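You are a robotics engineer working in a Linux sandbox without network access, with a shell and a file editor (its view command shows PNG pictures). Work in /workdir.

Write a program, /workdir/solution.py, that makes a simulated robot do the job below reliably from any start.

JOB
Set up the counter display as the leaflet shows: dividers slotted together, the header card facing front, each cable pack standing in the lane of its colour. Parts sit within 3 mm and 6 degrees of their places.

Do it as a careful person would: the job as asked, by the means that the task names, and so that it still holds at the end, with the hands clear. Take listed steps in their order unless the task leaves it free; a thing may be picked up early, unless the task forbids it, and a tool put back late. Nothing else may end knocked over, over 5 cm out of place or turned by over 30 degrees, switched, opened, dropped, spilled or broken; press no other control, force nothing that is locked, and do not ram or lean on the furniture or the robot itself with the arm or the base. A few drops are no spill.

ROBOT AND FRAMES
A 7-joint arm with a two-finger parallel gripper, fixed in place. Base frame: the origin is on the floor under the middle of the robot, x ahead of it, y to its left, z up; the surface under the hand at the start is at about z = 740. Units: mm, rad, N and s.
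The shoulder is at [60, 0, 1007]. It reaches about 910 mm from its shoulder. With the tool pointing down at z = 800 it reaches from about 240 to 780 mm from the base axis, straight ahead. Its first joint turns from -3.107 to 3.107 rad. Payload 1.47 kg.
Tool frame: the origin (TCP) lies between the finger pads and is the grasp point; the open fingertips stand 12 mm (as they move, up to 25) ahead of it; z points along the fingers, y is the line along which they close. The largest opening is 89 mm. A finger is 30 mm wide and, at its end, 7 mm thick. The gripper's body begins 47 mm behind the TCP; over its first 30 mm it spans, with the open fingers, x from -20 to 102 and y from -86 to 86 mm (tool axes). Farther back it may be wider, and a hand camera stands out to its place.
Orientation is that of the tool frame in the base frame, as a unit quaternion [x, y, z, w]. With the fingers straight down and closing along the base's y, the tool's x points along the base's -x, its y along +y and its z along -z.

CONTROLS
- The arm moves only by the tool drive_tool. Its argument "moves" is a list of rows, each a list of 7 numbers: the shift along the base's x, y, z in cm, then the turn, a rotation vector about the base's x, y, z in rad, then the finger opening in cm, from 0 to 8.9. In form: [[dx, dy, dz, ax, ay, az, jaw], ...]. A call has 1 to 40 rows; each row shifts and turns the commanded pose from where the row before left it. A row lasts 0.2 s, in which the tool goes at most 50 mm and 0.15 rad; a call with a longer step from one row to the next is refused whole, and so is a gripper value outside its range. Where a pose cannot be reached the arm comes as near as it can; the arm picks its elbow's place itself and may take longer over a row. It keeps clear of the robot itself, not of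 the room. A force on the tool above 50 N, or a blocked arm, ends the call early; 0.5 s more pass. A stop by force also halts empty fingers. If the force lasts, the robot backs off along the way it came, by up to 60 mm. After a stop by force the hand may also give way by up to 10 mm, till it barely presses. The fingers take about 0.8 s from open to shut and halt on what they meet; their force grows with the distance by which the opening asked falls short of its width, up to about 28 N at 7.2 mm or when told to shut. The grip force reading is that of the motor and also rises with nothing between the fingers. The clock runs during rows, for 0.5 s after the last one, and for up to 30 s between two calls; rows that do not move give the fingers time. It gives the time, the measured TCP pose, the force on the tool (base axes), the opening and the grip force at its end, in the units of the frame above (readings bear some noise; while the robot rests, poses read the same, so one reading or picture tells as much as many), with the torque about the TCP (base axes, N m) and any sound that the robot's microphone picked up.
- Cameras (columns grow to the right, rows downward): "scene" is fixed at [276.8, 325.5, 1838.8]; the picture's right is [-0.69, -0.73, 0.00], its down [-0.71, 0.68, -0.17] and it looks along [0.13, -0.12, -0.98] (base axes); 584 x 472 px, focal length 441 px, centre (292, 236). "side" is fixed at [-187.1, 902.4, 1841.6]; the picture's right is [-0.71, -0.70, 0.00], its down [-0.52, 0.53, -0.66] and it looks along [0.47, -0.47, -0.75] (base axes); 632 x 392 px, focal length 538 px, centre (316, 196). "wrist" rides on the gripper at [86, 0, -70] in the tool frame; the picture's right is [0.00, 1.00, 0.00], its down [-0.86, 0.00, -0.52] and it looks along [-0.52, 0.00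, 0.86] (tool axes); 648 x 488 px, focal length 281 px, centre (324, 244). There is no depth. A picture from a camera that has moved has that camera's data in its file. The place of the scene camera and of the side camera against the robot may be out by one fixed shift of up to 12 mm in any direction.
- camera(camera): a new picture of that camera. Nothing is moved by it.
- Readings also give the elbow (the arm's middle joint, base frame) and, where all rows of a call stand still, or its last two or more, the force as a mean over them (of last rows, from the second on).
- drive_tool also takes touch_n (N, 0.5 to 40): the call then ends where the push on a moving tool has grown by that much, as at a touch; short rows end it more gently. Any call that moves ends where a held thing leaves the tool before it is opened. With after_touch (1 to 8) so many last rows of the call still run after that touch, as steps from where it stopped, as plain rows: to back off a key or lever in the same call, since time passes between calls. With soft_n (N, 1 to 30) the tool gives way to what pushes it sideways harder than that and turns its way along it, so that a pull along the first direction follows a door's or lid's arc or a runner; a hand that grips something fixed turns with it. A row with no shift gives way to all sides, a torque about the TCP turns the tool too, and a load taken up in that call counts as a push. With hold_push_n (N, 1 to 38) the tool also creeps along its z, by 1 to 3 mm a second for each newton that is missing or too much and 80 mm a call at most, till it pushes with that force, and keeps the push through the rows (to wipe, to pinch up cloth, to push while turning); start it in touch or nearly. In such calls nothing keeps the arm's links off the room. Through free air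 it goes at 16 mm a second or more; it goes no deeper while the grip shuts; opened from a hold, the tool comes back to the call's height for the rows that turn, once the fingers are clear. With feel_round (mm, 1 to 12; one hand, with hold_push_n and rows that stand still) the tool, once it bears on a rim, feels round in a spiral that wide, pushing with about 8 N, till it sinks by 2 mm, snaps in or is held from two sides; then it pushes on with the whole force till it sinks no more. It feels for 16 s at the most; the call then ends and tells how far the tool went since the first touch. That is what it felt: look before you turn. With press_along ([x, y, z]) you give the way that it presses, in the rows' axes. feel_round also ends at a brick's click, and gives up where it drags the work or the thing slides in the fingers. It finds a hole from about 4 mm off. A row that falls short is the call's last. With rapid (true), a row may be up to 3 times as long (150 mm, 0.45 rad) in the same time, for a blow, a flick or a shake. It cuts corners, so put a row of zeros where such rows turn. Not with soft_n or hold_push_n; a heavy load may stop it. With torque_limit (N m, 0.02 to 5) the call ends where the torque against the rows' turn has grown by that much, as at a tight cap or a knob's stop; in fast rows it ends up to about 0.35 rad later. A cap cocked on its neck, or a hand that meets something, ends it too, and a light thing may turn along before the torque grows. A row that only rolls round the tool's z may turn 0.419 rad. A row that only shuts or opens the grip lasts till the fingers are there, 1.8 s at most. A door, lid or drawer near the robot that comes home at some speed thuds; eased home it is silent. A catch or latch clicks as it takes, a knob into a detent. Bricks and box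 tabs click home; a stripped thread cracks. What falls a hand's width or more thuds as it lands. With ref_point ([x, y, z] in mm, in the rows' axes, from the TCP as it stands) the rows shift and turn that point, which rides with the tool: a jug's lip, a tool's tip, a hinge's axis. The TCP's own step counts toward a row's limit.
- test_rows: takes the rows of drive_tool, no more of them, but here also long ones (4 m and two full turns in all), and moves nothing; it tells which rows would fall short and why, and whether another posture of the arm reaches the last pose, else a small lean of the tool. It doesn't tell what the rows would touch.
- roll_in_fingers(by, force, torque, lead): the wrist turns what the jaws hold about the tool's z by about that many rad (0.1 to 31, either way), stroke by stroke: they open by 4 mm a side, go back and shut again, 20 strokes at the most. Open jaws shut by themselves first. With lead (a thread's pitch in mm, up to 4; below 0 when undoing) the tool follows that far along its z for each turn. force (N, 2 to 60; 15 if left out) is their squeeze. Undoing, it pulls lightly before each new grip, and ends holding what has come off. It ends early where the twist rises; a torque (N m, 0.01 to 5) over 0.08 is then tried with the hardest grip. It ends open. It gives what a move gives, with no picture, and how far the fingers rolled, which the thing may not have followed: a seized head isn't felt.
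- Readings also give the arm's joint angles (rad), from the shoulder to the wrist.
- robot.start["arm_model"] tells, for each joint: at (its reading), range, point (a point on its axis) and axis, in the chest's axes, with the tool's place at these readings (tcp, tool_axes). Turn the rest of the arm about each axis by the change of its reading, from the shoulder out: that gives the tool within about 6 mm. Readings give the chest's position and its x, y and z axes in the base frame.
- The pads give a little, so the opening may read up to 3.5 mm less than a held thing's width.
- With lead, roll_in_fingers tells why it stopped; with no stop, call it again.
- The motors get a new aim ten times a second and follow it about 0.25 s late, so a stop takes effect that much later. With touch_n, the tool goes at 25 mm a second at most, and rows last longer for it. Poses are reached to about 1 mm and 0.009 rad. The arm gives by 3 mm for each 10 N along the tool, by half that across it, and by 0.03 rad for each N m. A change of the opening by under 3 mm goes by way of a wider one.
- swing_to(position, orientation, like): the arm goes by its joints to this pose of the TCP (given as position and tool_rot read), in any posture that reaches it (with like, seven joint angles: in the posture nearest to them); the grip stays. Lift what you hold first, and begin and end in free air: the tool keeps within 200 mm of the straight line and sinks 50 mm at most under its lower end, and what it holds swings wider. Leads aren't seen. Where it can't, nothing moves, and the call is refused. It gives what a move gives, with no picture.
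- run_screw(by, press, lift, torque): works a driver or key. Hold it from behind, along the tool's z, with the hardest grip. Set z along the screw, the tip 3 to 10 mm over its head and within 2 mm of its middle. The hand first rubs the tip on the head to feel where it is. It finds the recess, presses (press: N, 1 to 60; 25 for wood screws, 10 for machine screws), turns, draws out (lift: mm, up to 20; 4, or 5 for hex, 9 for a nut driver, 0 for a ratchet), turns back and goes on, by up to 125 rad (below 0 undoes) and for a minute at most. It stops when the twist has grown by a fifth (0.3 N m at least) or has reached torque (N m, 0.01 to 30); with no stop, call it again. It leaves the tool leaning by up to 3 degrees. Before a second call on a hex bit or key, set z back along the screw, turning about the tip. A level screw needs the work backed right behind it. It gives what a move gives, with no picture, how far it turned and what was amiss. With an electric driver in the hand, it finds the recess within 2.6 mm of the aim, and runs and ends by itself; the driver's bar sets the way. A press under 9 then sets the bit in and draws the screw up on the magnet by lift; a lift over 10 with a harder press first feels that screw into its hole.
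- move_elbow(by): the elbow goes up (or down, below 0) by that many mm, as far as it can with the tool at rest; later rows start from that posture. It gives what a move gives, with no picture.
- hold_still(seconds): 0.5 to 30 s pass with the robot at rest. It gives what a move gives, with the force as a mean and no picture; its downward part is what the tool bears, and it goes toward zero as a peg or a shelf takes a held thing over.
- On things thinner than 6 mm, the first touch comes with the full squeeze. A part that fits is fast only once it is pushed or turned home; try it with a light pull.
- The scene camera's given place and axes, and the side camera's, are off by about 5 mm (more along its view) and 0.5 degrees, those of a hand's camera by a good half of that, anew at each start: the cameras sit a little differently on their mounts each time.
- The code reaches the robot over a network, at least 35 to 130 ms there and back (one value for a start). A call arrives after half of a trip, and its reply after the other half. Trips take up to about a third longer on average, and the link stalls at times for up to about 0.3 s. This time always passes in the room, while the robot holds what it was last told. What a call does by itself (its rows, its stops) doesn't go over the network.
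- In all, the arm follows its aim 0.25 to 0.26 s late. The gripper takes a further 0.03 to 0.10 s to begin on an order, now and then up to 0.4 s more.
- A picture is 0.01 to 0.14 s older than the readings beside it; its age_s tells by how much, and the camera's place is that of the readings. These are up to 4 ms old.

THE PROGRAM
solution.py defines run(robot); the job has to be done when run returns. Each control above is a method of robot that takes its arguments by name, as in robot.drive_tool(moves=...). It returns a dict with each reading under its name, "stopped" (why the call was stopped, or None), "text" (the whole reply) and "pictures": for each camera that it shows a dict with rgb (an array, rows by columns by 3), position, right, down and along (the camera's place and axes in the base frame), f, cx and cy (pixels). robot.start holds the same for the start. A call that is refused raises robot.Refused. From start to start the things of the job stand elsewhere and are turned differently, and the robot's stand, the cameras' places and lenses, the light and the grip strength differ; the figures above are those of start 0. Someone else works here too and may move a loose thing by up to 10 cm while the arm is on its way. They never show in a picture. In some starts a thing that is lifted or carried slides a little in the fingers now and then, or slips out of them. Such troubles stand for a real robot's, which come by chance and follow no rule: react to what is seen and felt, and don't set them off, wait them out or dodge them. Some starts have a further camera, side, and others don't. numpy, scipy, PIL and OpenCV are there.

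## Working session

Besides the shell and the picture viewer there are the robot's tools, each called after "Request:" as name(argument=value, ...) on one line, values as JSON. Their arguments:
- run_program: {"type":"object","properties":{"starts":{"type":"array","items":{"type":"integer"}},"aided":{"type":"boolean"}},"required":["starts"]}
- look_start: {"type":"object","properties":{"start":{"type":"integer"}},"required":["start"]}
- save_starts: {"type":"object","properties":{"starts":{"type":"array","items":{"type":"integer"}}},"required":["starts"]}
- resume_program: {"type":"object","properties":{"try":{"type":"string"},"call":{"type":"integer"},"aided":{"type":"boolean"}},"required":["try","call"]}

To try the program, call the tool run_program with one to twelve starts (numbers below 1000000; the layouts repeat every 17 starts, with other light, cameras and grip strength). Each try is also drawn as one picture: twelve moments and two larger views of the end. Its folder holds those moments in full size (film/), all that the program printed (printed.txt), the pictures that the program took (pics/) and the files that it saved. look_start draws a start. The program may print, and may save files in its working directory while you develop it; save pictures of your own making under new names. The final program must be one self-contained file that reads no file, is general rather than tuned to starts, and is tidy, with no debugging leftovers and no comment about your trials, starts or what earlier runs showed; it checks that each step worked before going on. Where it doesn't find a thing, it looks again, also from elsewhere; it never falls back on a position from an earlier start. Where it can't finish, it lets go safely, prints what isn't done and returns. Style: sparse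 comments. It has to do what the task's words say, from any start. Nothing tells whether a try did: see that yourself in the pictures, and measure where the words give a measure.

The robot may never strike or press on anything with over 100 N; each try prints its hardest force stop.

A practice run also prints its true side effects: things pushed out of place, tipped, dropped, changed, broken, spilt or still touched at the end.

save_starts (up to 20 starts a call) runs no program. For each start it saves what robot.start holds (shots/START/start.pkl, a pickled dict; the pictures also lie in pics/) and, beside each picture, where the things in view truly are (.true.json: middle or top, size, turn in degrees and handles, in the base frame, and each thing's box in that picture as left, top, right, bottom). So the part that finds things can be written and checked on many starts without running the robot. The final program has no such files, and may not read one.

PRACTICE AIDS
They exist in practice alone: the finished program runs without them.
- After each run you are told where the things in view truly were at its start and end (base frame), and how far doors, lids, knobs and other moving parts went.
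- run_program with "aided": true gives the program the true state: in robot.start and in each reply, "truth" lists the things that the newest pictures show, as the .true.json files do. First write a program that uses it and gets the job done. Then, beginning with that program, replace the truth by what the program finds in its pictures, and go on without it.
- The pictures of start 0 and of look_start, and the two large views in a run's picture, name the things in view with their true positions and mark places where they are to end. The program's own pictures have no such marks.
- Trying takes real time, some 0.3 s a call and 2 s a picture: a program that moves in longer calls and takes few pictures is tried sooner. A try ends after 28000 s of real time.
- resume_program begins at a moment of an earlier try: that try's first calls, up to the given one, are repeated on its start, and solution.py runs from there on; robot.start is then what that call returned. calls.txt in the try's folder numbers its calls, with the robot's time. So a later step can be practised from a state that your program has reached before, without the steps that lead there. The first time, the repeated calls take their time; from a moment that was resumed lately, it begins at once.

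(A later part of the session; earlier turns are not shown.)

```bash
cd /workdir && cat dev/p3_sight.py
```

```text
# Sight: colour masks find a thing, then its model's outline is fitted to the picture.

TABLE_COLOUR = np.array([120.0, 114.0, 95.0])
HUES = {"red": (-16, 9), "orange": (11, 31), "yellow": (40, 60), "green": (64, 105), "blue": (200, 240)}
CONTRASTS = {"dark": (-0.5, -0.5, 0.87), "white": (0, 0, 0.6), "green": (-0.5, 1, -0.57), "red": (0.6, -0.63, 0),
             "orange": (0.6, -0.2, -0.52), "yellow": (0.35, 0.35, -0.86), "blue": (-0.55, 0, 0.7),
             "wood": (0.9, -0.3, -0.5), "brown": (0.8, 0.4, -1.49)}
CELL = 2.5
MAP = np.array([[CELL, 0, -400], [0, CELL, -850], [0, 0, 1]])
MAP_SIZE = (600, 800)
CELLS = np.dstack(np.meshgrid(*(np.arange(n) * CELL + MAP[k, 2] for k, n in enumerate(MAP_SIZE)), TABLE))


class Lens:
    """The wrist camera's place on the hand, as given and as measured, and its colour cast."""

    def __init__(self, picture, tool):
        axes = np.transpose([picture[name] for name in ("right", "down", "along")])
        self.given = inv(tool) @ frame(picture["position"], Rotation.from_matrix(axes).as_rotvec())
        self.mount = self.given
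        self.balance = np.ones(3)

    def aimed(self, target, heading, tilt, distance):
        """The tool pose that looks at a point."""
        T = hand((0, 0, 0), heading, tilt)
        return shifted(T, target - apply(T @ self.mount, (0, 0, distance)))

    def set_balance(self, views):
        ground = np.array([polar(r, a, TABLE) for r in range(380, 700, 15) for a in np.arange(-0.3, 1.2, 0.03)])
        seen = []
        for view in views:
            uv = view.pixels(ground)
            uv = uv[view.read(view.free, uv)].round().astype(int)
            seen.append(view.raw[uv[:, 1], uv[:, 0]])
        self.balance = TABLE_COLOUR / np.median(np.vstack(seen), axis=0)


class View:
    """A wrist picture with the tool pose at which it was taken."""

    def __init__(self, picture, tool, opening, lens):
        self.raw, self.tool, self.opening, self.lens = picture["rgb"], tool, opening, lens
        self.f, self.centre = picture["f"], np.array([picture["cx"], picture["cy"]]) - 0.5
        self.refresh()

    def refresh(self):
        """Marks the pixels that the hand does not cover."""
        free = np.ones(self.raw.shape[:2], np.uint8)
        for box in finger_boxes(self.opening):
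            self.cover(free, apply(self.tool, corners(box)), 0)
        if self.opening > 8:
            free = cv2.erode(free, np.ones((1, 19 if self.opening > 70 else 7), np.uint8))
        free[:2] = free[int(self.pixels((0, 0, -36), self.lens.mount)[1]):] = free[:, :2] = free[:, -2:] = 0
        self.free, self.masks, self.contrasts = free > 0, {}, {}

    @property
    def camera(self):
        return self.tool @ self.lens.mount

    def pixels(self, points, camera=None):
        local = apply(inv(self.camera if camera is None else camera), points)
        return self.f * local[..., :2] / np.maximum(local[..., 2:], 1.0) + self.centre

    def of_map(self, level):
        """The homography from the map, at some height above the table, to the picture."""
        K = np.array([[self.f, 0, self.centre[0]], [0, self.f, self.centre[1]], [0, 0, 1]])
        return K @ (inv(self.camera) @ frame((0, 0, TABLE + level)))[:3, [0, 1, 3]] @ MAP

    def cover(self, image, points, value):
        cv2.fillConvexPoly(image, cv2.convexHull(self.pixels(points).round().astype(np.int32)), value)

    def rays(self, uv):
        """Directions whose unit is the depth along the camera's axis."""
        flat = (uv - self.centre) / self.f
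        return np.concatenate([flat, np.ones_like(flat[..., :1])], -1) @ self.camera[:3, :3].T

    @staticmethod
    def read(image, uv):
        return map_coordinates(image, [uv[..., 1], uv[..., 0]], order=int(image.dtype != bool))

    def contrast(self, paint):
        if paint not in self.contrasts:
            self.contrasts[paint] = (self.raw @ (self.lens.balance * CONTRASTS[paint])).astype(np.float32)
        return self.contrasts[paint]

    def mask(self, paint):
        if paint not in self.masks:
            rgb = cv2.GaussianBlur((self.raw * self.lens.balance).astype(np.float32), (0, 0), 0.6)
            hue, saturation, value = cv2.split(cv2.cvtColor(rgb, cv2.COLOR_RGB2HSV))
            warmth = -rgb @ np.array(CONTRASTS["dark"], np.float32)
            if paint == "dark":
                mask = (warmth < 0.08 * value + 3) & (saturation * value < 0.3 * value + 8) & (value < 175)
            elif paint == "white":
                mask = (warmth < 0.21 * value) & (saturation < 0.2) & (value > np.where(warmth > 0.05 * value, 85, 165))
            elif paint == "table":
                mask = (hue > 36) & (hue < 62) & (saturation > 0.15) & (saturation < 0.34)
            elif paint == "wood":
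                mask = (hue > 27) & (hue < 41.5) & (saturation > 0.24) & (saturation < 0.45)
            elif paint == "brown":
                mask = (hue > 27) & (hue < 42) & (saturation > 0.34) & (saturation < 0.52)
            else:
                low, high = HUES[paint]
                mask = ((hue - low) % 360 < high - low) & (saturation > (0.3 if paint == "blue" else 0.4)) & (value > 25)
            self.masks[paint] = mask
        return self.masks[paint]


@dataclass
class Edges:
    """Model points matched to pixels, their edges' directions, and those of all points tried."""
    points: np.ndarray
    uv: np.ndarray
    normal: np.ndarray
    ways: np.ndarray
    tried: np.ndarray


def outline(view, thing, pose, others, reach):
    """Which model points lie on a thing's visible outline, with their pixels and outward normals."""
    kind, eye = thing.kind, view.camera[:3, 3]
    world = apply(pose, kind.points)
    uv = view.pixels(world)
    along = view.pixels(apply(pose, kind.points + kind.ways)) - uv
    scale = np.linalg.norm(along, axis=1, keepdims=True) + 1e-9
    normal = along[:, ::-1] * (1, -1) / scale
    ahead, behind = (np.isfinite(first_hit(kind.skin, pose, eye, view.rays(uv + side * normal)))
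                     for side in (0.25, -0.25))
    normal[ahead] *= -1
    keep = (ahead != behind) & (scale[:, 0] > 0.15) & (kind.face is None or apply(inv(pose), eye)[1] < -25)
    keep &= (kind.points[:, 2] > kind.clear_above) | (pose[2, 2] < 0.95)
    probes = uv[:, None] + normal[:, None] * np.array([-2.0, 0.0, 2.0, reach / 2 + 1])[:, None]
    keep &= view.read(view.free, probes).all(1)
    keep = np.flatnonzero(keep)
    depth = apply(inv(view.camera), world)[:, 2:]
    for other in others:
        if len(keep) and (kind, other.kind) != (LABEL, STAND):
            hit = first_hit(other.kind.boxes, other.pose, eye, view.rays(probes[keep]))
            hidden = hit < (np.inf if other.paint == thing.paint else depth[keep])
            keep = keep[~hidden.any(1)]
    return keep, uv[keep], normal[keep]


def match(view, thing, pose, others, reach):
    """Where the picture's edges lie beside the outline."""
    others = [other for other in others if other is not thing]
    if thing.kind is CARD and apply(inv(pose), view.camera[:3, 3])[1] > 25:
        thing = Thing(CARD_BACK, "brown", pose)
    tried, uv, normal = outline(view, thing, pose, others, reach)
    steps = np.arange(-reach - 2.5, reach + 2.6, 0.5)
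    line = uv[:, None] + normal[:, None] * steps[:, None]
    image, tangent = view.contrast(thing.paint), normal[:, None, ::-1] * (1, -1)
    profile = np.mean([view.read(image, line + side * tangent) for side in (-1, 0, 1)], axis=0)
    fall = profile[:, 2:-6] - profile[:, 6:-2]
    inside, free = view.read(view.mask(thing.paint), line), view.read(view.free, line)
    valid = (inside[:, :-8] | inside[:, 2:-6]) & free[:, :-8] & free[:, 8:]
    if thing.paint != "white":
        valid &= ~inside[:, 8:]
    steps = steps[4:-4]
    peak = (fall[:, 1:-1] >= fall[:, :-2]) & (fall[:, 1:-1] > fall[:, 2:]) & valid[:, 1:-1]
    score = np.where(peak, fall[:, 1:-1] * np.exp(-(steps[1:-1] / reach) ** 2), 0)
    best, rows = score.argmax(1) + 1, np.arange(len(uv))
    a, b, c = (fall[rows, best + k] for k in (-1, 0, 1))
    found = (score[rows, best - 1] > 0) & (b > 6)
    offset = steps[best] + 0.25 * (a - c) / np.minimum(a - 2 * b + c, -1e-6)
    return Edges(thing.kind.points[tried[found]], (uv + offset[:, None] * normal)[found], normal[found],
                 thing.kind.ways[tried[found]], thing.kind.ways[tried])


def match_all(view, thing, pose, others, reach):
    """The same for a thing together with the labels and dividers that ride on it."""
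    parts = []
    for member in (thing, *(rider for rider in thing.riders if rider.kind in (LABEL, LONG, SHORT))):
        offset = inv(thing.pose) @ member.pose
        edges = match(view, member, pose @ offset, others, reach)
        turn = np.abs(offset[:3, :3]).round().T
        parts.append((apply(offset, edges.points), edges.uv, edges.normal, edges.ways @ turn, edges.tried @ turn))
    return Edges(*map(np.concatenate, zip(*parts)))


def misfit(view, edges, pose, camera=None):
    return ((view.pixels(apply(pose, edges.points), camera) - edges.uv) * edges.normal).sum(1)


def solve(errors, x, scale):
    """Robust least squares on outline errors; the unknowns are in units of their expected size."""
    for _ in range(4):
        parts = errors(x)
        now = np.concatenate(parts)
        trust = np.concatenate([np.full(len(part), min(1.0, 60 / (len(part) + 1))) for part in parts])
        weight = trust / (scale ** 2 + now ** 2)
        slopes = np.array([(np.concatenate(errors(x + 1e-3 * unit)) - now) / 1e-3 for unit in np.eye(len(x))])
        x = x - np.linalg.solve((slopes * weight) @ slopes.T + np.eye(len(x)), slopes @ (weight * now) + x)
    return x


def fit(views, thing, others, slack, reaches=(8, 4, 2, 2)):
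    """A thing's pose from its outline, and the share of the outline that agrees.

    `slack` is how far each of its three shifts and turns may be from the pose it has.
    """
    pivot = thing.kind.pivot

    def posed(x):
        return thing.pose @ pivot @ frame(*(x * slack).reshape(2, 3)) @ inv(pivot)

    def errors(x):
        pose = posed(x)
        return [misfit(view, edges, pose) for view, edges in zip(views, found)]

    x, slack = np.zeros(6), np.array(slack, float)
    views = [view for view in views if view.read(view.free, view.pixels(thing.hull)).any()] or views[:1]
    for reach in reaches:
        found = [match_all(view, thing, posed(x), others, reach) for view in views]
        x = solve(errors, x, reach / 4)
    agree = sum(edges.ways[np.abs(error) < 1.2].sum(0) for edges, error in zip(found, errors(x)))
    tried = sum(edges.tried.sum(0) for edges in found)
    each_way = [3 * a / b for a, b in zip(agree[:2], tried[:2]) if b >= 25 and thing.kind is STAND]
    return posed(x), min([agree.sum() / max(tried.sum(), 20), *each_way])


def fit_from(views, thing, others, slack, starts, **options):
    """The best of the fits that begin at several poses."""
    others = [other for other in others if other is not thing]
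    fits = [fit(views, Thing(thing.kind, thing.paint, pose), others, slack, **options) for pose in starts]
    return max(fits, key=lambda result: result[1])


def calibrate(lens, views, stand):
    """Finds the camera's true place on the hand from views of the stand at several headings."""
    slack = np.concatenate([[5, 5, 0.7, 0.002, 0.002, 0.05], [3] * 3 + [0.006] * 3,
                            ([0.5] * 3 + [0.001] * 3) * len(views)])
    start = stand.pose

    def frames(x):
        return [frame(*part) for part in (x * slack).reshape(-1, 2, 3)]

    def errors(x):
        moved, mount, *noise = frames(x)
        return [misfit(view, edges, start @ moved, view.tool @ off @ lens.given @ mount)
                for view, edges, off in zip(views, found, noise)]

    x = np.zeros(len(slack))
    for reach in (12, 6, 3, 2):
        found = [match_all(view, stand, stand.pose, [], reach) for view in views]
        x = solve(errors, x, reach / 4)
        moved, mount = frames(x)[:2]
        stand.move(start @ moved)
        lens.mount = lens.given @ mount
        for view in views:
            view.refresh()


LEVELS = {STAND: (4, 40), RACK: (12, 24), CARD: (45, 70, 95, 173), PACK: (12, 45, 78)}


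def footprints(views, kind, paint):
    """Map of the table: how surely something of this paint and height stands on each cell."""
    votes, total = np.zeros((2, *MAP_SIZE[::-1]), np.float32)
    for view in views:
        hiding = [view.mask(colour) for colour in (["white"] if kind is RACK else HUES) if colour != paint]
        known = (view.free & ~np.any(hiding, axis=0)).astype(np.float32)
        layers = np.dstack([view.mask(paint) * known + 1 - known, known, np.ones_like(known)])
        warped = [cv2.warpPerspective(layers, np.linalg.inv(view.of_map(level)), MAP_SIZE) for level in LEVELS[kind]]
        weight = np.mean(warped, axis=0)[..., 1] * np.min(warped, axis=0)[..., 2]
        if kind is CARD:
            votes, total = np.maximum(votes, np.min(warped, axis=0)[..., 0] * weight), np.float32(1)
        else:
            votes, total = votes + np.min(warped, axis=0)[..., 0] * weight, total + weight
    return votes / np.maximum(total, 0.9)


def peaks(ground, kind, others, count):
    """Poses within the arm's reach at which a kind's ground plan suits a map, with their scores, best first."""
    length, width = kind.size[0] / 2, max(kind.size[1] / 2, 2.5)
    span = np.arange(-int((length + width + 14) / CELL), int((length + width + 14) / CELL) + 1) * CELL
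    u, v = np.meshgrid(span, span)
    best, yaws = np.full((2, *ground.shape), -1, np.float32)
    for yaw in np.arange(0, np.pi, min(0.2, max(5, width / 8) / length)):
        a, b = np.abs(u * np.cos(yaw) + v * np.sin(yaw)) - length, np.abs(v * np.cos(yaw) - u * np.sin(yaw)) - width
        core, sides, ends = (a < 0) & (b < 0), (a < 0) & (b > 4) & (b < 12), (b < 0) & (a > 3) & (a < 14)
        kernel = core / core.sum() - 0.6 * sides / sides.sum() - 0.4 * ends / ends.sum()
        score = cv2.filter2D(ground.astype(np.float32), -1, kernel.astype(np.float32))
        yaws[score > best] = yaw
        best = np.maximum(best, score)

    def rule_out(pose, size, along, across):
        local = np.abs(apply(inv(pose), CELLS))
        best[(local[..., 0] < size[0] / 2 + along) & (local[..., 1] < size[1] / 2 + across)] = -1

    best[np.abs(radius(CELLS.T).T - 530) > (500 if kind is LEAFLET else 370)] = -1
    for other in others:
        rule_out(other.pose, other.kind.size, 10, 10)
    found = []
    while len(found) < count and best.max() > 0.12:
        at = np.unravel_index(best.argmax(), best.shape)
        found.append((float(best[at]), upright(*CELLS[at][:2], TABLE + kind.foot, yaws[at])))
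        rule_out(found[-1][1], kind.size, 0.6 * length, 0.6 * width + 12)
    return found


def sightings(views, kind, paint, others):
    """Rough poses of upright things of one kind, with scores; dividers are expected along the rack's grooves."""
    if kind in (LONG, SHORT):
        spots = grid(np.linspace(-70, 70, 11) if kind is SHORT else [0], GROOVES[RACK], [0])
        return [(0.35, rack.pose @ frame(spot)) for rack in others if rack.kind is RACK for spot in spots]
    return peaks(footprints(views, kind, paint), kind, others, 4)


ON_TABLE = (6, 6, 0, 0, 0, 0.1)


def search(views, kind, paint, others):
    """The things of one kind that some views show apart from the others, with scores, surest first."""
    fitted, found = [], []
    for score, pose in sightings(views, kind, paint, others):
        if all(other.gap(pose[None, :3, 3] + 30 * UP) > 0 or other.kind in (RACK, HOLDER) for other in others):
            starts = [pose, pose @ HALF_TURN] if kind is CARD else [pose]
            pose, share = fit_from(views, Thing(kind, paint, pose), others, ON_TABLE, starts)
            fitted.append((score if kind is STAND else score * share, Thing(kind, paint, pose)))
    for score, thing in sorted(fitted, key=lambda item: -item[0]):
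        if all(other.gap(thing.hull) > 3 for _, other in found):
            found.append((score, thing))
    return found


def read_labels(views, pose):
    """The colours of the four labels on a stand's front wall, and how clear the faintest is."""
    patch = grid(range(-20, 21, 4), [FRONT], range(16, 36, 4))
    shares = np.zeros((len(LANES), len(COLOURS)))
    for view in views:
        if apply(inv(pose), view.camera[:3, 3])[1] < -80:
            uv = view.pixels(apply(pose, patch + np.outer(LANES, (1, 0, 0))[:, None]))
            shares += np.transpose([view.read(view.mask(colour) & view.free, uv).mean(1) for colour in COLOURS])
    lanes, colours = linear_sum_assignment(-shares)
    return [COLOURS[k] for k in colours], shares[lanes, colours].min()


def bare_table(views, things):
    """Map of the table top, apart from where unknown things stand on it."""
    def disc(size):
        return cv2.getStructuringElement(cv2.MORPH_ELLIPSE, (size, size))

    bare = np.any([view.read(view.mask("table") & view.free, view.pixels(CELLS)) for view in views], axis=0)
    for thing in things:
        bare |= (np.abs(apply(inv(thing.pose), CELLS)[..., :2]) < np.array(thing.kind.size[:2]) / 2 + 12).all(-1)
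    bare = cv2.morphologyEx(cv2.medianBlur(bare.astype(np.uint8), 9), cv2.MORPH_OPEN, disc(17))
    regions = cv2.connectedComponents(cv2.morphologyEx(bare, cv2.MORPH_CLOSE, disc(25)))[1]
    return regions == np.bincount(regions[regions > 0]).argmax()


def leaflets(table, things):
    """The leaflet, if there is a patch of its size in the table's map; it leans away from the robot."""
    rim = cv2.convexHull(CELLS[table][:, :2].astype(np.float32))
    return [Thing(LEAFLET, "white", max(pose, pose @ HALF_TURN, key=lambda T: T[:3, 1] @ (T[:3, 3] - SHOULDER)))
            for score, pose in peaks(~table, LEAFLET, things, 3)
            if score > 0.38 and cv2.pointPolygonTest(rim, pose[:2, 3], True) > -30]


def table_points(table, spacing, room):
    """A grid of points on the table that keep some room to its edges."""
    inside = CELL * cv2.distanceTransform(table.astype(np.uint8), cv2.DIST_L2, 3) > room
    return CELLS[::spacing, ::spacing][inside[::spacing, ::spacing]]


def measure(views, thing, others):
    """Fits a thing that should be near the pose it has; one with a level face stays level."""
    upward = np.abs(thing.pose[2, :3])
    slack = np.array([3, 3, 3, 0.03, 0.03, 0.03])
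    if upward.max() > np.cos(rad(4)):
        slack = np.concatenate([4 - 3.7 * upward.round(), 0.06 * upward.round()])
        if thing.kind.foot and upward[1] < 0.5:
            slack[3:] += 0.015 * (1 - upward.round()) * (1, 0, 1)
    return fit(views, thing, others, slack)


def settled(kind, pose):
    """The pose with a face lying on the table, a floor or a rack if it is nearly that; else the pose itself."""
    levels = [kind.levelled(pose, height) for height in (0, FLOOR, 24, 40)]
    return min([*levels, pose], key=lambda T: np.abs(apply(T - pose, kind.hull)[:, 2]).max() + 3 * (T is pose))


def righted(views, thing, pose):
    """Of a new pose and that upside down, the one whose marks show better; in doubt, the likelier after a fall."""
    def dips(view, pose):
        uv = view.pixels(apply(pose, kind.marks + grid((-1.2, 0, 1.2), [0], [0])[:, None, None]))
        level = view.read(view.contrast(thing.paint), uv)
        shown = view.read(view.free, uv).all(1) & view.read(view.mask(thing.paint), uv[:, 1:]).all(1)
        return ((level[:, 1:].min(1) - level[:, 0]) * shown).mean(1).max()

    def merit(pose):
        lengthwise = pose[:3, 0] @ thing.pose[:3, 0] if kind is CARD else 0
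        return max(np.mean([dips(view, pose) for view in views]), 0) + 5 * (pose[2, 2] + lengthwise)

    kind = thing.kind
    return pose if kind.marks is None else max(pose, kind.turned(pose, 0, np.pi, 0), key=merit)


def clues(view, thing, others, table):
    """How far each pixel is from paint of the thing that nothing else explains, and where it may be hidden."""
    hidden, explained = np.zeros((2, *view.free.shape), np.uint8)
    alike = {"white": ("white", *HUES), "green": ("white", "wood", "orange", "yellow")}.get(thing.paint, [thing.paint])
    for other in others:
        for box in other.kind.boxes:
            view.cover(explained if other.paint in alike else hidden, apply(other.pose, corners(box)), 1)
    explained = cv2.dilate(explained, np.ones((5, 5), np.uint8)) > 0
    if thing.kind is not PACK:
        inland = cv2.erode(table.astype(np.uint8), np.ones((7, 7), np.uint8))
        explained |= cv2.warpPerspective(inland, view.of_map(0), view.free.shape[::-1]) == 0
    own = view.mask(thing.paint) | (thing.kind is CARD and view.mask("brown") | view.mask("white"))
    own = cv2.morphologyEx(own.astype(np.uint8), cv2.MORPH_CLOSE, np.ones((7, 7), np.uint8))
    distance = cv2.distanceTransform((~((own > 0) & view.free & ~explained)).astype(np.uint8), cv2.DIST_L2, 3)
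    return distance, (hidden > 0) | explained | np.any([view.mask(colour) for colour in HUES], axis=0)


def locate(views, thing, others, table, within=np.inf):
    """Finds a part in any attitude, within some distance of where it was; gives its pose and how sure that is."""
    kind, chance = thing.kind, np.random.default_rng(0)
    seen = [(view, *clues(view, thing, others, table)) for view in views]
    probes = kind.points[chance.choice(len(kind.points), 60, replace=False)] - kind.pivot[:3, 3]

    def support(points, blur):
        total = count = 0
        for view, distance, hidden in seen:
            uv = np.clip(view.pixels(points), 0, np.array(hidden.shape[::-1]) - 1).round().astype(int)
            at = uv[..., 1], uv[..., 0]
            total = total + view.free[at] * np.maximum(1 - distance[at] / blur, hidden[at] - 1.0)
            count = count + view.free[at]
        return total / np.maximum(count, 2.5)

    def anneal(middles):
        turns = Rotation.from_quat(chance.normal(size=(len(middles), 4)))
        for spread in np.geomspace(1, 0.05, 26):
            offsets = probes @ turns.as_matrix().transpose(0, 2, 1)
            middles[:, 2] = np.maximum(middles[:, 2], TABLE - offsets[..., 2].min(1))
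            edge, beyond = (support(middles[:, None] + points, 1.5 + 10 * spread).mean(1)
                            for points in (offsets, 1.2 * offsets[:, :30]))
            best = np.resize(np.argsort(0.4 * beyond - edge)[:25], 300)
            noise = spread * chance.normal(size=(2, 300, 3)) * chance.random((300, 1))
            noise[:, :25] = 0
            middles = middles[best] + (8 + kind.size[2] / 10) * noise[0]
            turns = Rotation.from_rotvec(0.3 * noise[1]) * turns[best]
        return frame(middles[0], turns[0].as_rotvec()) @ inv(kind.pivot)

    def judged(pose):
        sides = [pose, kind.turned(pose, 0, 0, np.pi)] if kind is CARD else [pose]
        pose, share = fit_from(views, thing, others, (6, 6, 6, 0.2, 0.2, 0.2), sides, reaches=(10, 6, 3, 2, 2))
        score = np.sqrt(share * max(support(apply(pose @ kind.pivot, probes), 2).mean(), 0))
        return score * (1 if settled(kind, pose) is pose else 1.1), pose

    ground = table_points(table, 3, 0)
    ground = ground[np.linalg.norm((ground - thing.middle)[:, :2], axis=1) < within]
    voxels = (ground[:, None] + np.arange(2, 130, 9)[:, None] * UP).reshape(-1, 3)
    votes, found = support(voxels, 4), [judged(thing.pose)]
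    for _ in range(5):
        likely = np.flatnonzero(votes >= 0.6 * votes.max(initial=1e-3))
        if len(likely):
            found.append(judged(anneal(voxels[chance.choice(likely, 2500)])))
            middle = (found[-1][1] @ kind.pivot)[:3, 3]
            votes[np.linalg.norm(voxels - middle, axis=1) < kind.size[0] / 2 + 30] *= 0.7
    lengthwise = UP if kind is PACK else np.array([1.0, 0, 0])
    for turns in ([(0, np.pi / 2, 0), (0, np.pi, 0)], np.outer(rad(range(30, 181, 30)), lengthwise)):
        pose = max(found, key=lambda result: result[0])[1]
        found += [judged(kind.turned(pose, *turn)) for turn in turns]
    score, pose = max(found, key=lambda result: result[0])
    pose = measure(views, replace(thing, pose=settled(kind, pose)), others)[0]
    return righted(views, thing, pose), score
```

```bash
cd /workdir && cat dev/p4_arm.py dev/p5_plan.py
```

```text
# Motion: the empty hand swings by the joints at a safe height; parts are carried low, in short hops.

CRUISE = 1075.0


def stretch(T):
    """Shoulder-to-wrist distance that a tool pose needs; the arm has 648 mm."""
    r = apply(T, (0, 0, -247)) - SHOULDER
    along = r @ T[:3, 2]
    return np.hypot(along, np.linalg.norm(r - along * T[:3, 2]) - 76)


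def outward(T):
    angle = azimuth(T[:3, 3])
    return np.array([np.cos(angle), np.sin(angle), 0])


def cramp(T):
    """How far the wrist is inside the circle where the elbow swings out behind the robot."""
    return max(290 - radius(apply(T, (0, 0, -247))), 0)


def within_reach(T):
    while stretch(T) > 625 and radius(T[:3, 3]) > 300:
        T = shifted(T, -5 * outward(T))
    return shifted(T, cramp(T) * outward(T))


def way_up(T, height=CRUISE):
    """Poses from T to a height: straight up as far as the arm easily goes, then aslant."""
    while T[2, 3] < min(height, CRUISE - min(2 * cramp(T), 90)) and stretch(shifted(T, 5 * UP)) < 643:
        T = shifted(T, 5 * UP)
    return [T, within_reach(shifted(T, max(height - T[2, 3], 0) * UP))]


def way_out(T, pose):
    """The shift that takes the hand off a part: mainly upward if that stands, else straight back."""
    way = UP - T[2, 1] * T[:3, 1] - max(1 + 2.4 * T[2, 2], 0) * T[:3, 2]
    return 45 * way / np.linalg.norm(way) if stands(pose) else -65 * T[:3, 2]


class Chain:
    """The arm's kinematics, to choose postures with the elbow up and the joints off their ends."""

    def __init__(self, start, tool):
        model, chest = start["arm_model"], np.eye(4)
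        chest[:3] = np.transpose([*start["chest axes"], start["chest position"]])
        self.tool, self.at, self.range = tool, np.array(model["at"]), np.transpose(model["range"])
        self.points, self.axes = apply(chest, model["point"]), np.array(model["axis"]) @ chest[:3, :3].T

    def links(self, joints):
        moves = [frame(point, axis * angle) @ frame(-point)
                 for point, axis, angle in zip(self.points, self.axes, joints - self.at)]
        return list(itertools.accumulate(moves, np.matmul))

    def forward(self, joints):
        return self.links(joints)[-1] @ self.tool

    def posture(self, goal):
        def errors(q):
            strain = np.maximum(np.abs(q - self.range.mean(0)) - np.ptp(self.range, axis=0) / 2 + 0.4, 0)
            return np.concatenate([twist(inv(goal) @ self.forward(q)) * (1, 1, 1, 300, 300, 300),
                                   (q[2], 0.3 * q[4]), 6 * strain])
        angle = azimuth(apply(goal, (0, 0, -200)))
        guess = (angle, 0.1, 0, 1.7, 0, 1.3, np.clip(wrap(angle - heading_of(goal)), -2.8, 2.8))
        return least_squares(errors, guess, ftol=1e-4, max_nfev=60).x

    def forearm(self, joints):
        links = self.links(joints)
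        return np.linspace(*(apply(links[k], self.points[k]) for k in (3, 5)), 8)

    def strain(self, goal, things):
        """A cost for a twisted arm on the way down to a pose; inf if it cannot get there or would hit something."""
        low, high = (self.posture(pose) for pose in (goal, way_up(goal)[1]))
        forearm = self.forearm(low)
        if (np.abs(twist(inv(goal) @ self.forward(low)) * (1, 1, 1, 300, 300, 300)).max() > 3
                or (np.abs(low - self.range.mean(0)) > np.ptp(self.range, axis=0) / 2 - 0.12).any()
                or min(forearm[:, 2].min() - TABLE, *(thing.gap(forearm) for thing in things)) < 62):
            return np.inf
        return 10 * max(abs(low[2]) - 0.5, abs(high[2]) - 0.5, 0) + 6 * max(np.abs(high - low).max() - 1.2, 0)


class Arm:
    """`pose` is where the tool is, `aim` where it was last sent."""

    def __init__(self, robot):
        self.robot = robot
        self.take(robot.start)
        self.chain = Chain(robot.start, self.pose)
        self.aim, self.jaw = self.pose, OPEN

    def take(self, reply):
        self.pose = frame(reply["position"], Rotation.from_quat(reply["tool_rot"]).as_rotvec())
        self.force, self.torque = np.array(reply["contact_force"]), np.array(reply["wrist_torque"])
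        self.opening, self.joints = reply["grip_width"], np.array(reply["joint angles"])
        self.stopped = reply["stopped"]
        if self.stopped and "left the tool" in self.stopped:
            self.aim = self.pose
            raise Slip("the part slipped out")
        return not self.stopped

    def line(self, *goals, step=25.0, **options):
        """Straight moves through some poses; tells whether they ran to their end."""
        poses = [self.aim]
        for goal in goals:
            start, move = poses[-1], twist(inv(poses[-1]) @ goal)
            count = int(np.ceil(max(np.linalg.norm(move[:3]) / step, np.linalg.norm(move[3:]) / 0.1) - 1e-6))
            poses += [between(start, goal, (k + 1) / count) for k in range(count)]
        rows = [[*map(float, (b - a)[:3, 3] / 10), *map(float, turn_of(b @ inv(a))), self.jaw / 10]
                for a, b in zip(poses, poses[1:])]
        self.aim = poses[-1]
        for first in range(0, len(rows), 40):
            if not self.take(self.robot.drive_tool(moves=rows[first:first + 40], **options)):
                self.aim = self.pose
                return False
        if np.linalg.norm((self.pose - self.aim)[:3, 3]) > 14:
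            self.aim = self.pose
            return False
        return True

    def glide(self, *goals, **options):
        """Straight moves through free air; where the joints run out high up, it swings the rest."""
        if not self.line(*goals, **options):
            if self.stopped or min(self.pose[2, 3], goals[-1][2, 3]) < TABLE + 200:
                raise Trouble(f"the arm did not get there ({self.stopped or 'out of reach'})")
            self.swing(self.hops(goals[-1], 0.3))

    def hops(self, goal, stride, settle=None):
        """Poses with postures along the joints' way to a goal; `settle` sets the height of those between."""
        def not_lower(T):
            return shifted(T, max(min(goal[2, 3], self.pose[2, 3]) - T[2, 3], 0) * UP)

        end = self.chain.posture(goal)
        count = int(np.abs((end - self.joints) * (1, 1, 0.7, 1, 0.5, 1, 0.22)).max() // stride) + 1
        passed = np.linspace(self.joints, end, count + 1)[1:-1]
        return [((settle or not_lower)(self.chain.forward(joints)), joints) for joints in passed] + [(goal, end)]

    def swing(self, hops):
        for pose, joints in hops:
            try:
                went = self.take(self.robot.swing_to(
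                    position=pose[:3, 3].tolist(), orientation=Rotation.from_matrix(pose[:3, :3]).as_quat().tolist(),
                    like=np.clip(joints, *self.chain.range).tolist()))
            except self.robot.Refused:
                went = self.line(pose)
            self.aim = pose if went else self.pose
            if not went:
                raise Trouble(f"the arm did not get there ({self.stopped or 'out of reach'})")

    def rise(self):
        if self.aim[2, 3] < CRUISE - 6:
            self.glide(*way_up(self.aim))

    def go(self, goal, step=16.0, **options):
        """To any pose, by way of the safe height."""
        self.rise()
        above, gate = way_up(goal)
        self.swing(self.hops(gate, 1.3))
        self.glide(above, goal, step=step, **options)

    def nudge(self, goal, gain, **options):
        """Moves by what the readings lack to a goal: fully in height, by a share otherwise."""
        turned = frame(turn=gain * turn_of(goal @ inv(self.pose))) @ self.aim
        turned[:3, 3] = self.aim[:3, 3] + (goal - self.pose)[:3, 3] * (gain, gain, 1)
        return self.line(turned, **options)

    def trim(self, goal, points, within):
        """Nudges the tool till these points of it are where they would be at the goal."""
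        for _ in range(5):
            if np.abs(apply(self.pose, points) - apply(goal, points))[:, :2].max() < within:
                break
            if not self.nudge(goal, 0.8, step=3, touch_n=4):
                break

    def feel_down(self, goal, stride, force, torque):
        """Comes straight down to a pose in short moves; tells whether nothing bore on the tool."""
        rest = self.force, self.torque
        for height in np.arange((self.pose - goal)[2, 3] - stride, -stride, -stride):
            went = self.nudge(shifted(goal, max(height, 0) * UP), 0.5, step=1.5, touch_n=12 if stride < 4 else force)
            if not went or (self.force - rest[0])[2] > force or np.linalg.norm(self.torque - rest[1]) > torque:
                return False
        return True

    def feel_round(self):
        """Bears lightly on a rim and feels round for the opening in it."""
        still = [[0, 0, 0, 0, 0, 0, self.jaw / 10]] * 2
        self.take(self.robot.drive_tool(moves=still, hold_push_n=5, feel_round=4, press_along=[0, 0, -1]))
        self.aim = self.pose

    def press_along(self, shift):
        """Moves level while it bears down lightly."""
        self.line(shifted(self.aim, shift), step=5, hold_push_n=6, press_along=[0, 0, -1])
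        self.aim = self.pose

    def grip(self, opening):
        self.jaw = float(opening)
        self.take(self.robot.drive_tool(moves=[[0, 0, 0, 0, 0, 0, self.jaw / 10]]))

    def holding(self):
        self.grip(self.jaw)
        return self.opening > self.jaw + 1.5


# Planning: which part to take, how to hold it and which way round to set it down.

@dataclass(eq=False)
class Place:
    """Where a part is to go: in the frame of a base or, with none, on the table. Those of the leaflet have a name."""
    kind: Kind
    paint: str
    base: Thing
    seat: np.ndarray
    name: str = ""
    turns: tuple = (0.0, np.pi)
    cost: float = 0.0
    part: Thing = None

    def pose(self, turn=0.0):
        return (self.base.pose @ self.seat if self.base else self.seat) @ upright(0, 0, 0, turn)

    def holds(self, part):
        """Whether a part sits here within the job's limits, with a margin."""
        errors = [twist(inv(self.pose(turn) @ self.kind.pivot) @ part.pose @ self.kind.pivot) for turn in self.turns]
        return self.takes(part) and any(np.linalg.norm(e[:3]) < 2.6 and np.linalg.norm(e[3:]) < rad(5) for e in errors)

    def takes(self, part):
        return (part.kind, part.paint) == (self.kind, self.paint)


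@dataclass(eq=False)
class Grip:
    """A way to hold a part: the tool's pose in its frame, its width there and the openings to come and leave with."""
    tool: np.ndarray
    width: float
    jaws: tuple
    cost: float
    by_edges: bool = False


@dataclass(eq=False)
class Plan:
    place: Place
    part: Thing
    grip: Grip
    turn: float = 0.0
    early: float = 0.0

    @property
    def final(self):
        return bool(self.place.name)

    @property
    def pick(self):
        return self.part.pose @ self.grip.tool

    @property
    def goal(self):
        return self.place.pose(self.turn)

    @property
    def drop(self):
        return shifted(self.goal @ self.grip.tool, self.early * UP)

    @property
    def way_in(self):
        return way_out(self.pick, self.part.pose)


def plate_grip(kind, tilt):
    """Tool pose on a plate's top edge, with the pads' hold above its middle so that it hangs level."""
    depth = {LONG: 23, SHORT: 19, CARD: 30}[kind]
    T = hand((0, 0, 0), 0, tilt)
    if kind is not CARD:
        depth = min(depth * np.cos(tilt) ** 0.5, 28 - 15 * abs(np.sin(tilt)))
    touching = apply(T, grid(range(-14, 15, 2), [0], range(-35, 0, 2)))
    off = touching[touching[:, 2] < depth, 0].mean()
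    return shifted(T, (-off, 0, kind.size[2] - depth)) @ frame((0, 0, -tip_ahead(3)))


def both_ways(grips):
    return grips + [replace(grip, tool=HALF_TURN @ grip.tool) for grip in grips]


def top_grips(kind):
    """Grips from above, with which a part goes into the stand: a pack by its tab, a plate by its faces."""
    if kind is PACK:
        return both_ways([
            Grip(hand((0, 0, 82 + 15 * abs(np.sin(tilt))), -np.pi / 2, tilt) @ frame((0, 0, -tip_ahead(40))),
                 40, (jaw, 46), 12 * abs(tilt - rad(-11)) + (52 - jaw) / 3)
            for tilt in rad([-11, 0, -20, 12, 24]) for jaw in (52, 46)])
    best = rad(20 if kind is LONG else 10)
    return both_ways([Grip(plate_grip(kind, tilt), 3, (16, 10), 10 * abs(tilt - best))
                      for tilt in rad(np.arange(10, 66, 5))])


def any_grips(kind):
    """Grips from all sides, to move a part that has fallen or stands badly."""
    if kind is PACK:
        return [Grip(hand((0, 0, height), heading, tilt) @ frame((0, 0, depth - tip_ahead(width))),
                     width, (width + room, width + 10), (10 - depth) / 3 + (14 - room) / 3 + abs(height - 50) / 8)
                for heading, width in zip(rad([0, 90, 180, 270]), (30, 48, 30, 48))
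                for tilt in rad(range(-165, 181, 15))
                for height, depth, room in grid((50, 70, 28, 8), (10, 2, -5), (14, 7))]
    length, _, height = kind.size
    grips = []
    for quarter, (along, across) in enumerate([(length, height), (height, length)] * 2):
        edge = kind.pivot @ frame(turn=(0, quarter * np.pi / 2, 0)) @ frame((0, 0, across / 2 - height))
        grips += [Grip(edge @ shifted(plate_grip(kind, tilt), (off, 0, 0)), 3, (16, 10), abs(off) / 15 + 2 * abs(tilt))
                  for tilt in rad(range(-60, 61, 15)) for off in np.linspace(-1, 1, 5) * (along / 2 - 14)]
    if kind is not CARD:
        grips += [Grip(frame((off, 0, height / 2), (np.pi / 2, 0, 0)) @ upright(0, 0, 1.5 - tip_ahead(height), roll),
                       height, (height + 7, height + 8), 3 + abs(off) / 15, True)
                  for roll in (0, np.pi) for off in np.linspace(-1, 1, 9) * (length / 2 - 12)]
    if kind is SHORT:
        grips += [Grip(hand((0, 0, level), np.pi / 2, tilt) @ frame((0, 0, depth - tip_ahead(length))),
                       length, (OPEN, OPEN), 5 - depth / 10)
                  for level, tilt, depth in grid((16, 38), rad(range(-165, 181, 15)), (10, 4))]
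    return both_ways(grips)


def presses(part):
    """The shut fingertips on the middle of a lying part, to drag it."""
    grips = []
    for heading, tilt in grid(rad(range(0, 360, 45)), rad([0, 20, 40])):
        tool = hand(part.middle + 60 * UP, heading, tilt) @ frame((0, 0, -tip_ahead(0)))
        fall = min(first_hit(part.kind.boxes, part.pose, tip, -UP)
                   for tip in apply(tool, grid((-15, 0, 15), (-7, 7), [tip_ahead(0)])))
        if fall < np.inf:
            grips.append(Grip(inv(part.pose) @ shifted(tool, -fall * UP), 0, (0, 0), 5 * tilt))
    return grips


def release_height(place, grip):
    """A short divider is let go early, before the fingers meet the long one."""
    if place.kind is not SHORT or not place.name:
        return 0.0
    points = apply(grip.tool, edge_points(finger_boxes(3)[:1], 1.0)[0])
    return max(SHORT.size[2] + 2 - points[np.abs(points[:, 0]) < 3.5, 2].min(initial=np.inf), 0)


def awkwardness(tool, way):
    """A cost for poses near the end of the arm's reach or leaning away from it; inf if beyond."""
    reach = max(stretch(shifted(tool, shift)) for shift in (0, way, 60 * UP))
    if reach > 641 or tool[2, 2] > 0.1 or np.linalg.norm(apply(tool, (0, 0, -247)) - SHOULDER) < 225:
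        return np.inf
    lean = max(-tool[:3, 2] @ outward(tool), 0)
    roll = abs(wrap(azimuth(tool[:3, 3]) - heading_of(tool)))
    return max(reach - 615, 0) / 12 + cramp(tool) / 15 + 6 * lean + 0.3 * roll + 4 * max(tool[2, 2] + 0.7, 0)


def crowding(tool, way, opening, things):
    """A cost for small gaps between the hand and its surroundings on its way from a pose; inf if it hits."""
    boxes = hand_boxes(opening)
    outer = apply(tool, np.vstack([*map(corners, boxes)]))
    rooms = [outer[:, 2].min() - TABLE]
    steps = [way * share for share in (0, 0.25, 0.55)] + [way + up * UP for up in (0, 25, 60, 100, 150)]
    for thing in things:
        if rooms[-1] < -1:
            break
        local = apply(inv(tool), np.vstack([thing.hull - step for step in steps]))
        local = local[(np.abs(local[:, :2]) < 125).all(1) & (local[:, 2] < 45)]
        if len(local):
            rooms.append(min(gap(boxes, np.eye(4), local), thing.gap(outer)))
    return np.inf if min(rooms) < -1 else 0.15 * (np.maximum(8 - np.array(rooms), 0) ** 2).sum()


def choose(places, parts, grips, things, chain, failed, suits=lambda part, place, turn: True):
    """The best way to bring one of the parts to one of the places, or None; it shuns tool poses that failed."""
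    def unease(tool, pose):
        errors = [twist(inv(pose) @ tool) / (12, 12, 12, 0.3, 0.3, 0.3) for pose in failed]
        failures = sum(np.exp(-error @ error) for error in errors)
        return awkwardness(tool, way_out(tool, pose)) + (6 * failures if failures < 1.3 else np.inf)

    picks = []
    for part, grip in itertools.product(parts, grips):
        tool = part.pose @ grip.tool
        cost = grip.cost + unease(tool, part.pose)
        if cost < np.inf and grip.width not in part.barred:
            picks.append((cost + crowding(tool, way_out(tool, part.pose), grip.jaws[0], things), part, grip))
    best, least = None, np.inf
    for first, part, grip in sorted(picks, key=lambda pick: pick[0]):
        if first >= least:
            break
        others, strain = [thing for thing in things if thing is not part], None
        plans = [Plan(place, part, grip, turn, release_height(place, grip))
                 for place in places if place.takes(part) and first + place.cost < least for turn in place.turns]
        costs = [first + plan.place.cost + unease(plan.drop, plan.goal) for plan in plans]
        for cost, plan in sorted(zip(costs, plans), key=lambda option: option[0]):
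            if cost + (strain or 0) < least:
                cost += crowding(plan.drop, way_out(plan.drop, plan.goal), grip.jaws[1],
                                 others + [replace(part, pose=plan.goal)])
            if cost + (strain or 0) < least:
                strain = chain.strain(plan.pick, things) if strain is None else strain
                cost += strain + chain.strain(plan.drop, others)
                if cost < least and suits(part, plan.place, plan.turn):
                    best, least = plan, cost
    return best


def perches(part, things, table):
    """Lists of places to set a part down for a new grip, each nearer to upright than the next; last, to drag it to."""
    kind, others = part.kind, [thing for thing in things if thing is not part and thing.kind is not LABEL]

    def laid(*turn):
        T = frame(turn=turn) @ inv(kind.pivot)
        return shifted(T, -kind.lowest(T) * UP)

    def free(base, seats, **options):
        places = [Place(kind, part.paint, base, seat, **options) for seat in seats]
        for place in places:
            pose = place.pose()
            room = min(thing.gap(apply(pose, kind.hull)) for thing in others if thing is not base)
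            distances = np.linalg.norm(pose[:3, 3] - part.middle) + radius(pose[:3, 3])
            place.cost = np.inf if room < 4 else 30 / room + distances / 100 + 3 * bool(base and base.kind is STAND)
        return [place for place in places if place.cost < np.inf]

    def on_table(attitudes, yaws):
        spots, size = [], max(kind.size) / 2
        for spot in sorted(table_points(table, 8, size + 25), key=lambda spot: np.linalg.norm(spot - part.middle)):
            if (330 < radius(spot) < 660 and len(spots) < 16
                    and all(np.linalg.norm(spot - other) > 70 for other in spots)
                    and min(thing.gap(spot[None]) for thing in others) > size + 10):
                spots.append(spot)
        return free(None, [upright(*spot, azimuth(spot) + yaw) @ T for spot in spots for yaw in yaws for T in attitudes])

    def in_grooves(attitudes):
        places = []
        for base, T in itertools.product([thing for thing in others if thing.kind in GROOVES], attitudes):
            end = max(base.kind.size[0] / 2 - 8 - apply(T, kind.hull)[:, 0].max(), 0)
            places += free(base, [shifted(T, (x, y, FLOOR - base.kind.foot))
                                  for x, y in grid(np.unique(np.linspace(-end, end, 5)), GROOVES[base.kind])])
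        return places

    def along_table():
        inland, seats = table_points(table, 4, 50), []
        least = min(min(thing.gap(part.hull) for thing in others), 4) - 1
        for angle in rad(range(0, 360, 20)):
            for length in range(10, 250, 10):
                shift = length * np.array([np.cos(angle), np.sin(angle), 0])
                if min(thing.gap(part.hull + shift) for thing in others) < least:
                    break
                if length % 60 == 0 and np.linalg.norm((inland - part.middle - shift)[:, :2], axis=1).min() < 10:
                    seats.append(kind.levelled(shifted(part.pose, shift), 0))
        return free(None, seats, turns=(0.0,))

    flat, on_side = upright(0, 0, 0, -np.pi / 2) @ laid(np.pi / 2, 0, 0), laid(0, -np.pi / 2, 0)
    if kind is PACK:
        lists = [on_table([np.eye(4)], rad(range(0, 180, 30))), on_table([flat, on_side], rad([-45, 0, 45]))]
    else:
        lists = [in_grooves([np.eye(4)]), in_grooves([on_side, HALF_TURN @ on_side]),
                 on_table([flat] * (kind is not CARD), rad([-45, 0, 45, 90]))]
    return lists + [along_table() if part.lying else []]


def detour(part, homes, things, table, chain, failed):
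    """A plan that takes a part to a perch; if possible, to one from which it can go on to a better one or home."""
    *lists, drags = perches(part, things, table)
    grips = any_grips(part.kind)
    ladder = [(homes, top_grips(part.kind)), *((places, grips) for places in lists), (drags, presses(part))]

    @cache
    def leads_on(part, place, turn):
        moved = replace(part, pose=place.pose(turn), barred=())
        after = [moved if thing is part else thing for thing in things]
        better = itertools.takewhile(lambda rung: place not in rung[0], ladder)
        return any(choose(places, [moved], grips, after, chain, failed) for places, grips in better)

    for test in ([leads_on], []):
        for places, grips in ladder[1:]:
            if places and (plan := choose(places, [part], grips, things, chain, failed, *test)):
                return plan
    return None


def steps(stand, lanes):
    """The leaflet's steps, each a list of places."""
    def place(name, kind, paint, x, y, yaw=0.0, **options):
        return Place(kind, paint, stand, upright(x, y, FLOOR, yaw), name, **options)

    return [[place("long divider", LONG, "white", 0, MIDLINE)],
            [place(f"short divider at {x} mm", SHORT, "white", x, MIDLINE, np.pi / 2) for x in CROSSINGS],
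            [place("header card", CARD, "green", 0, CARD_SLOT, turns=(0.0,))],
            *([place(f"{colour} pack, {row} row", PACK, colour, x, y) for x, colour in zip(LANES, lanes)]
              for row, y in zip(("back", "front"), ROWS))]
```

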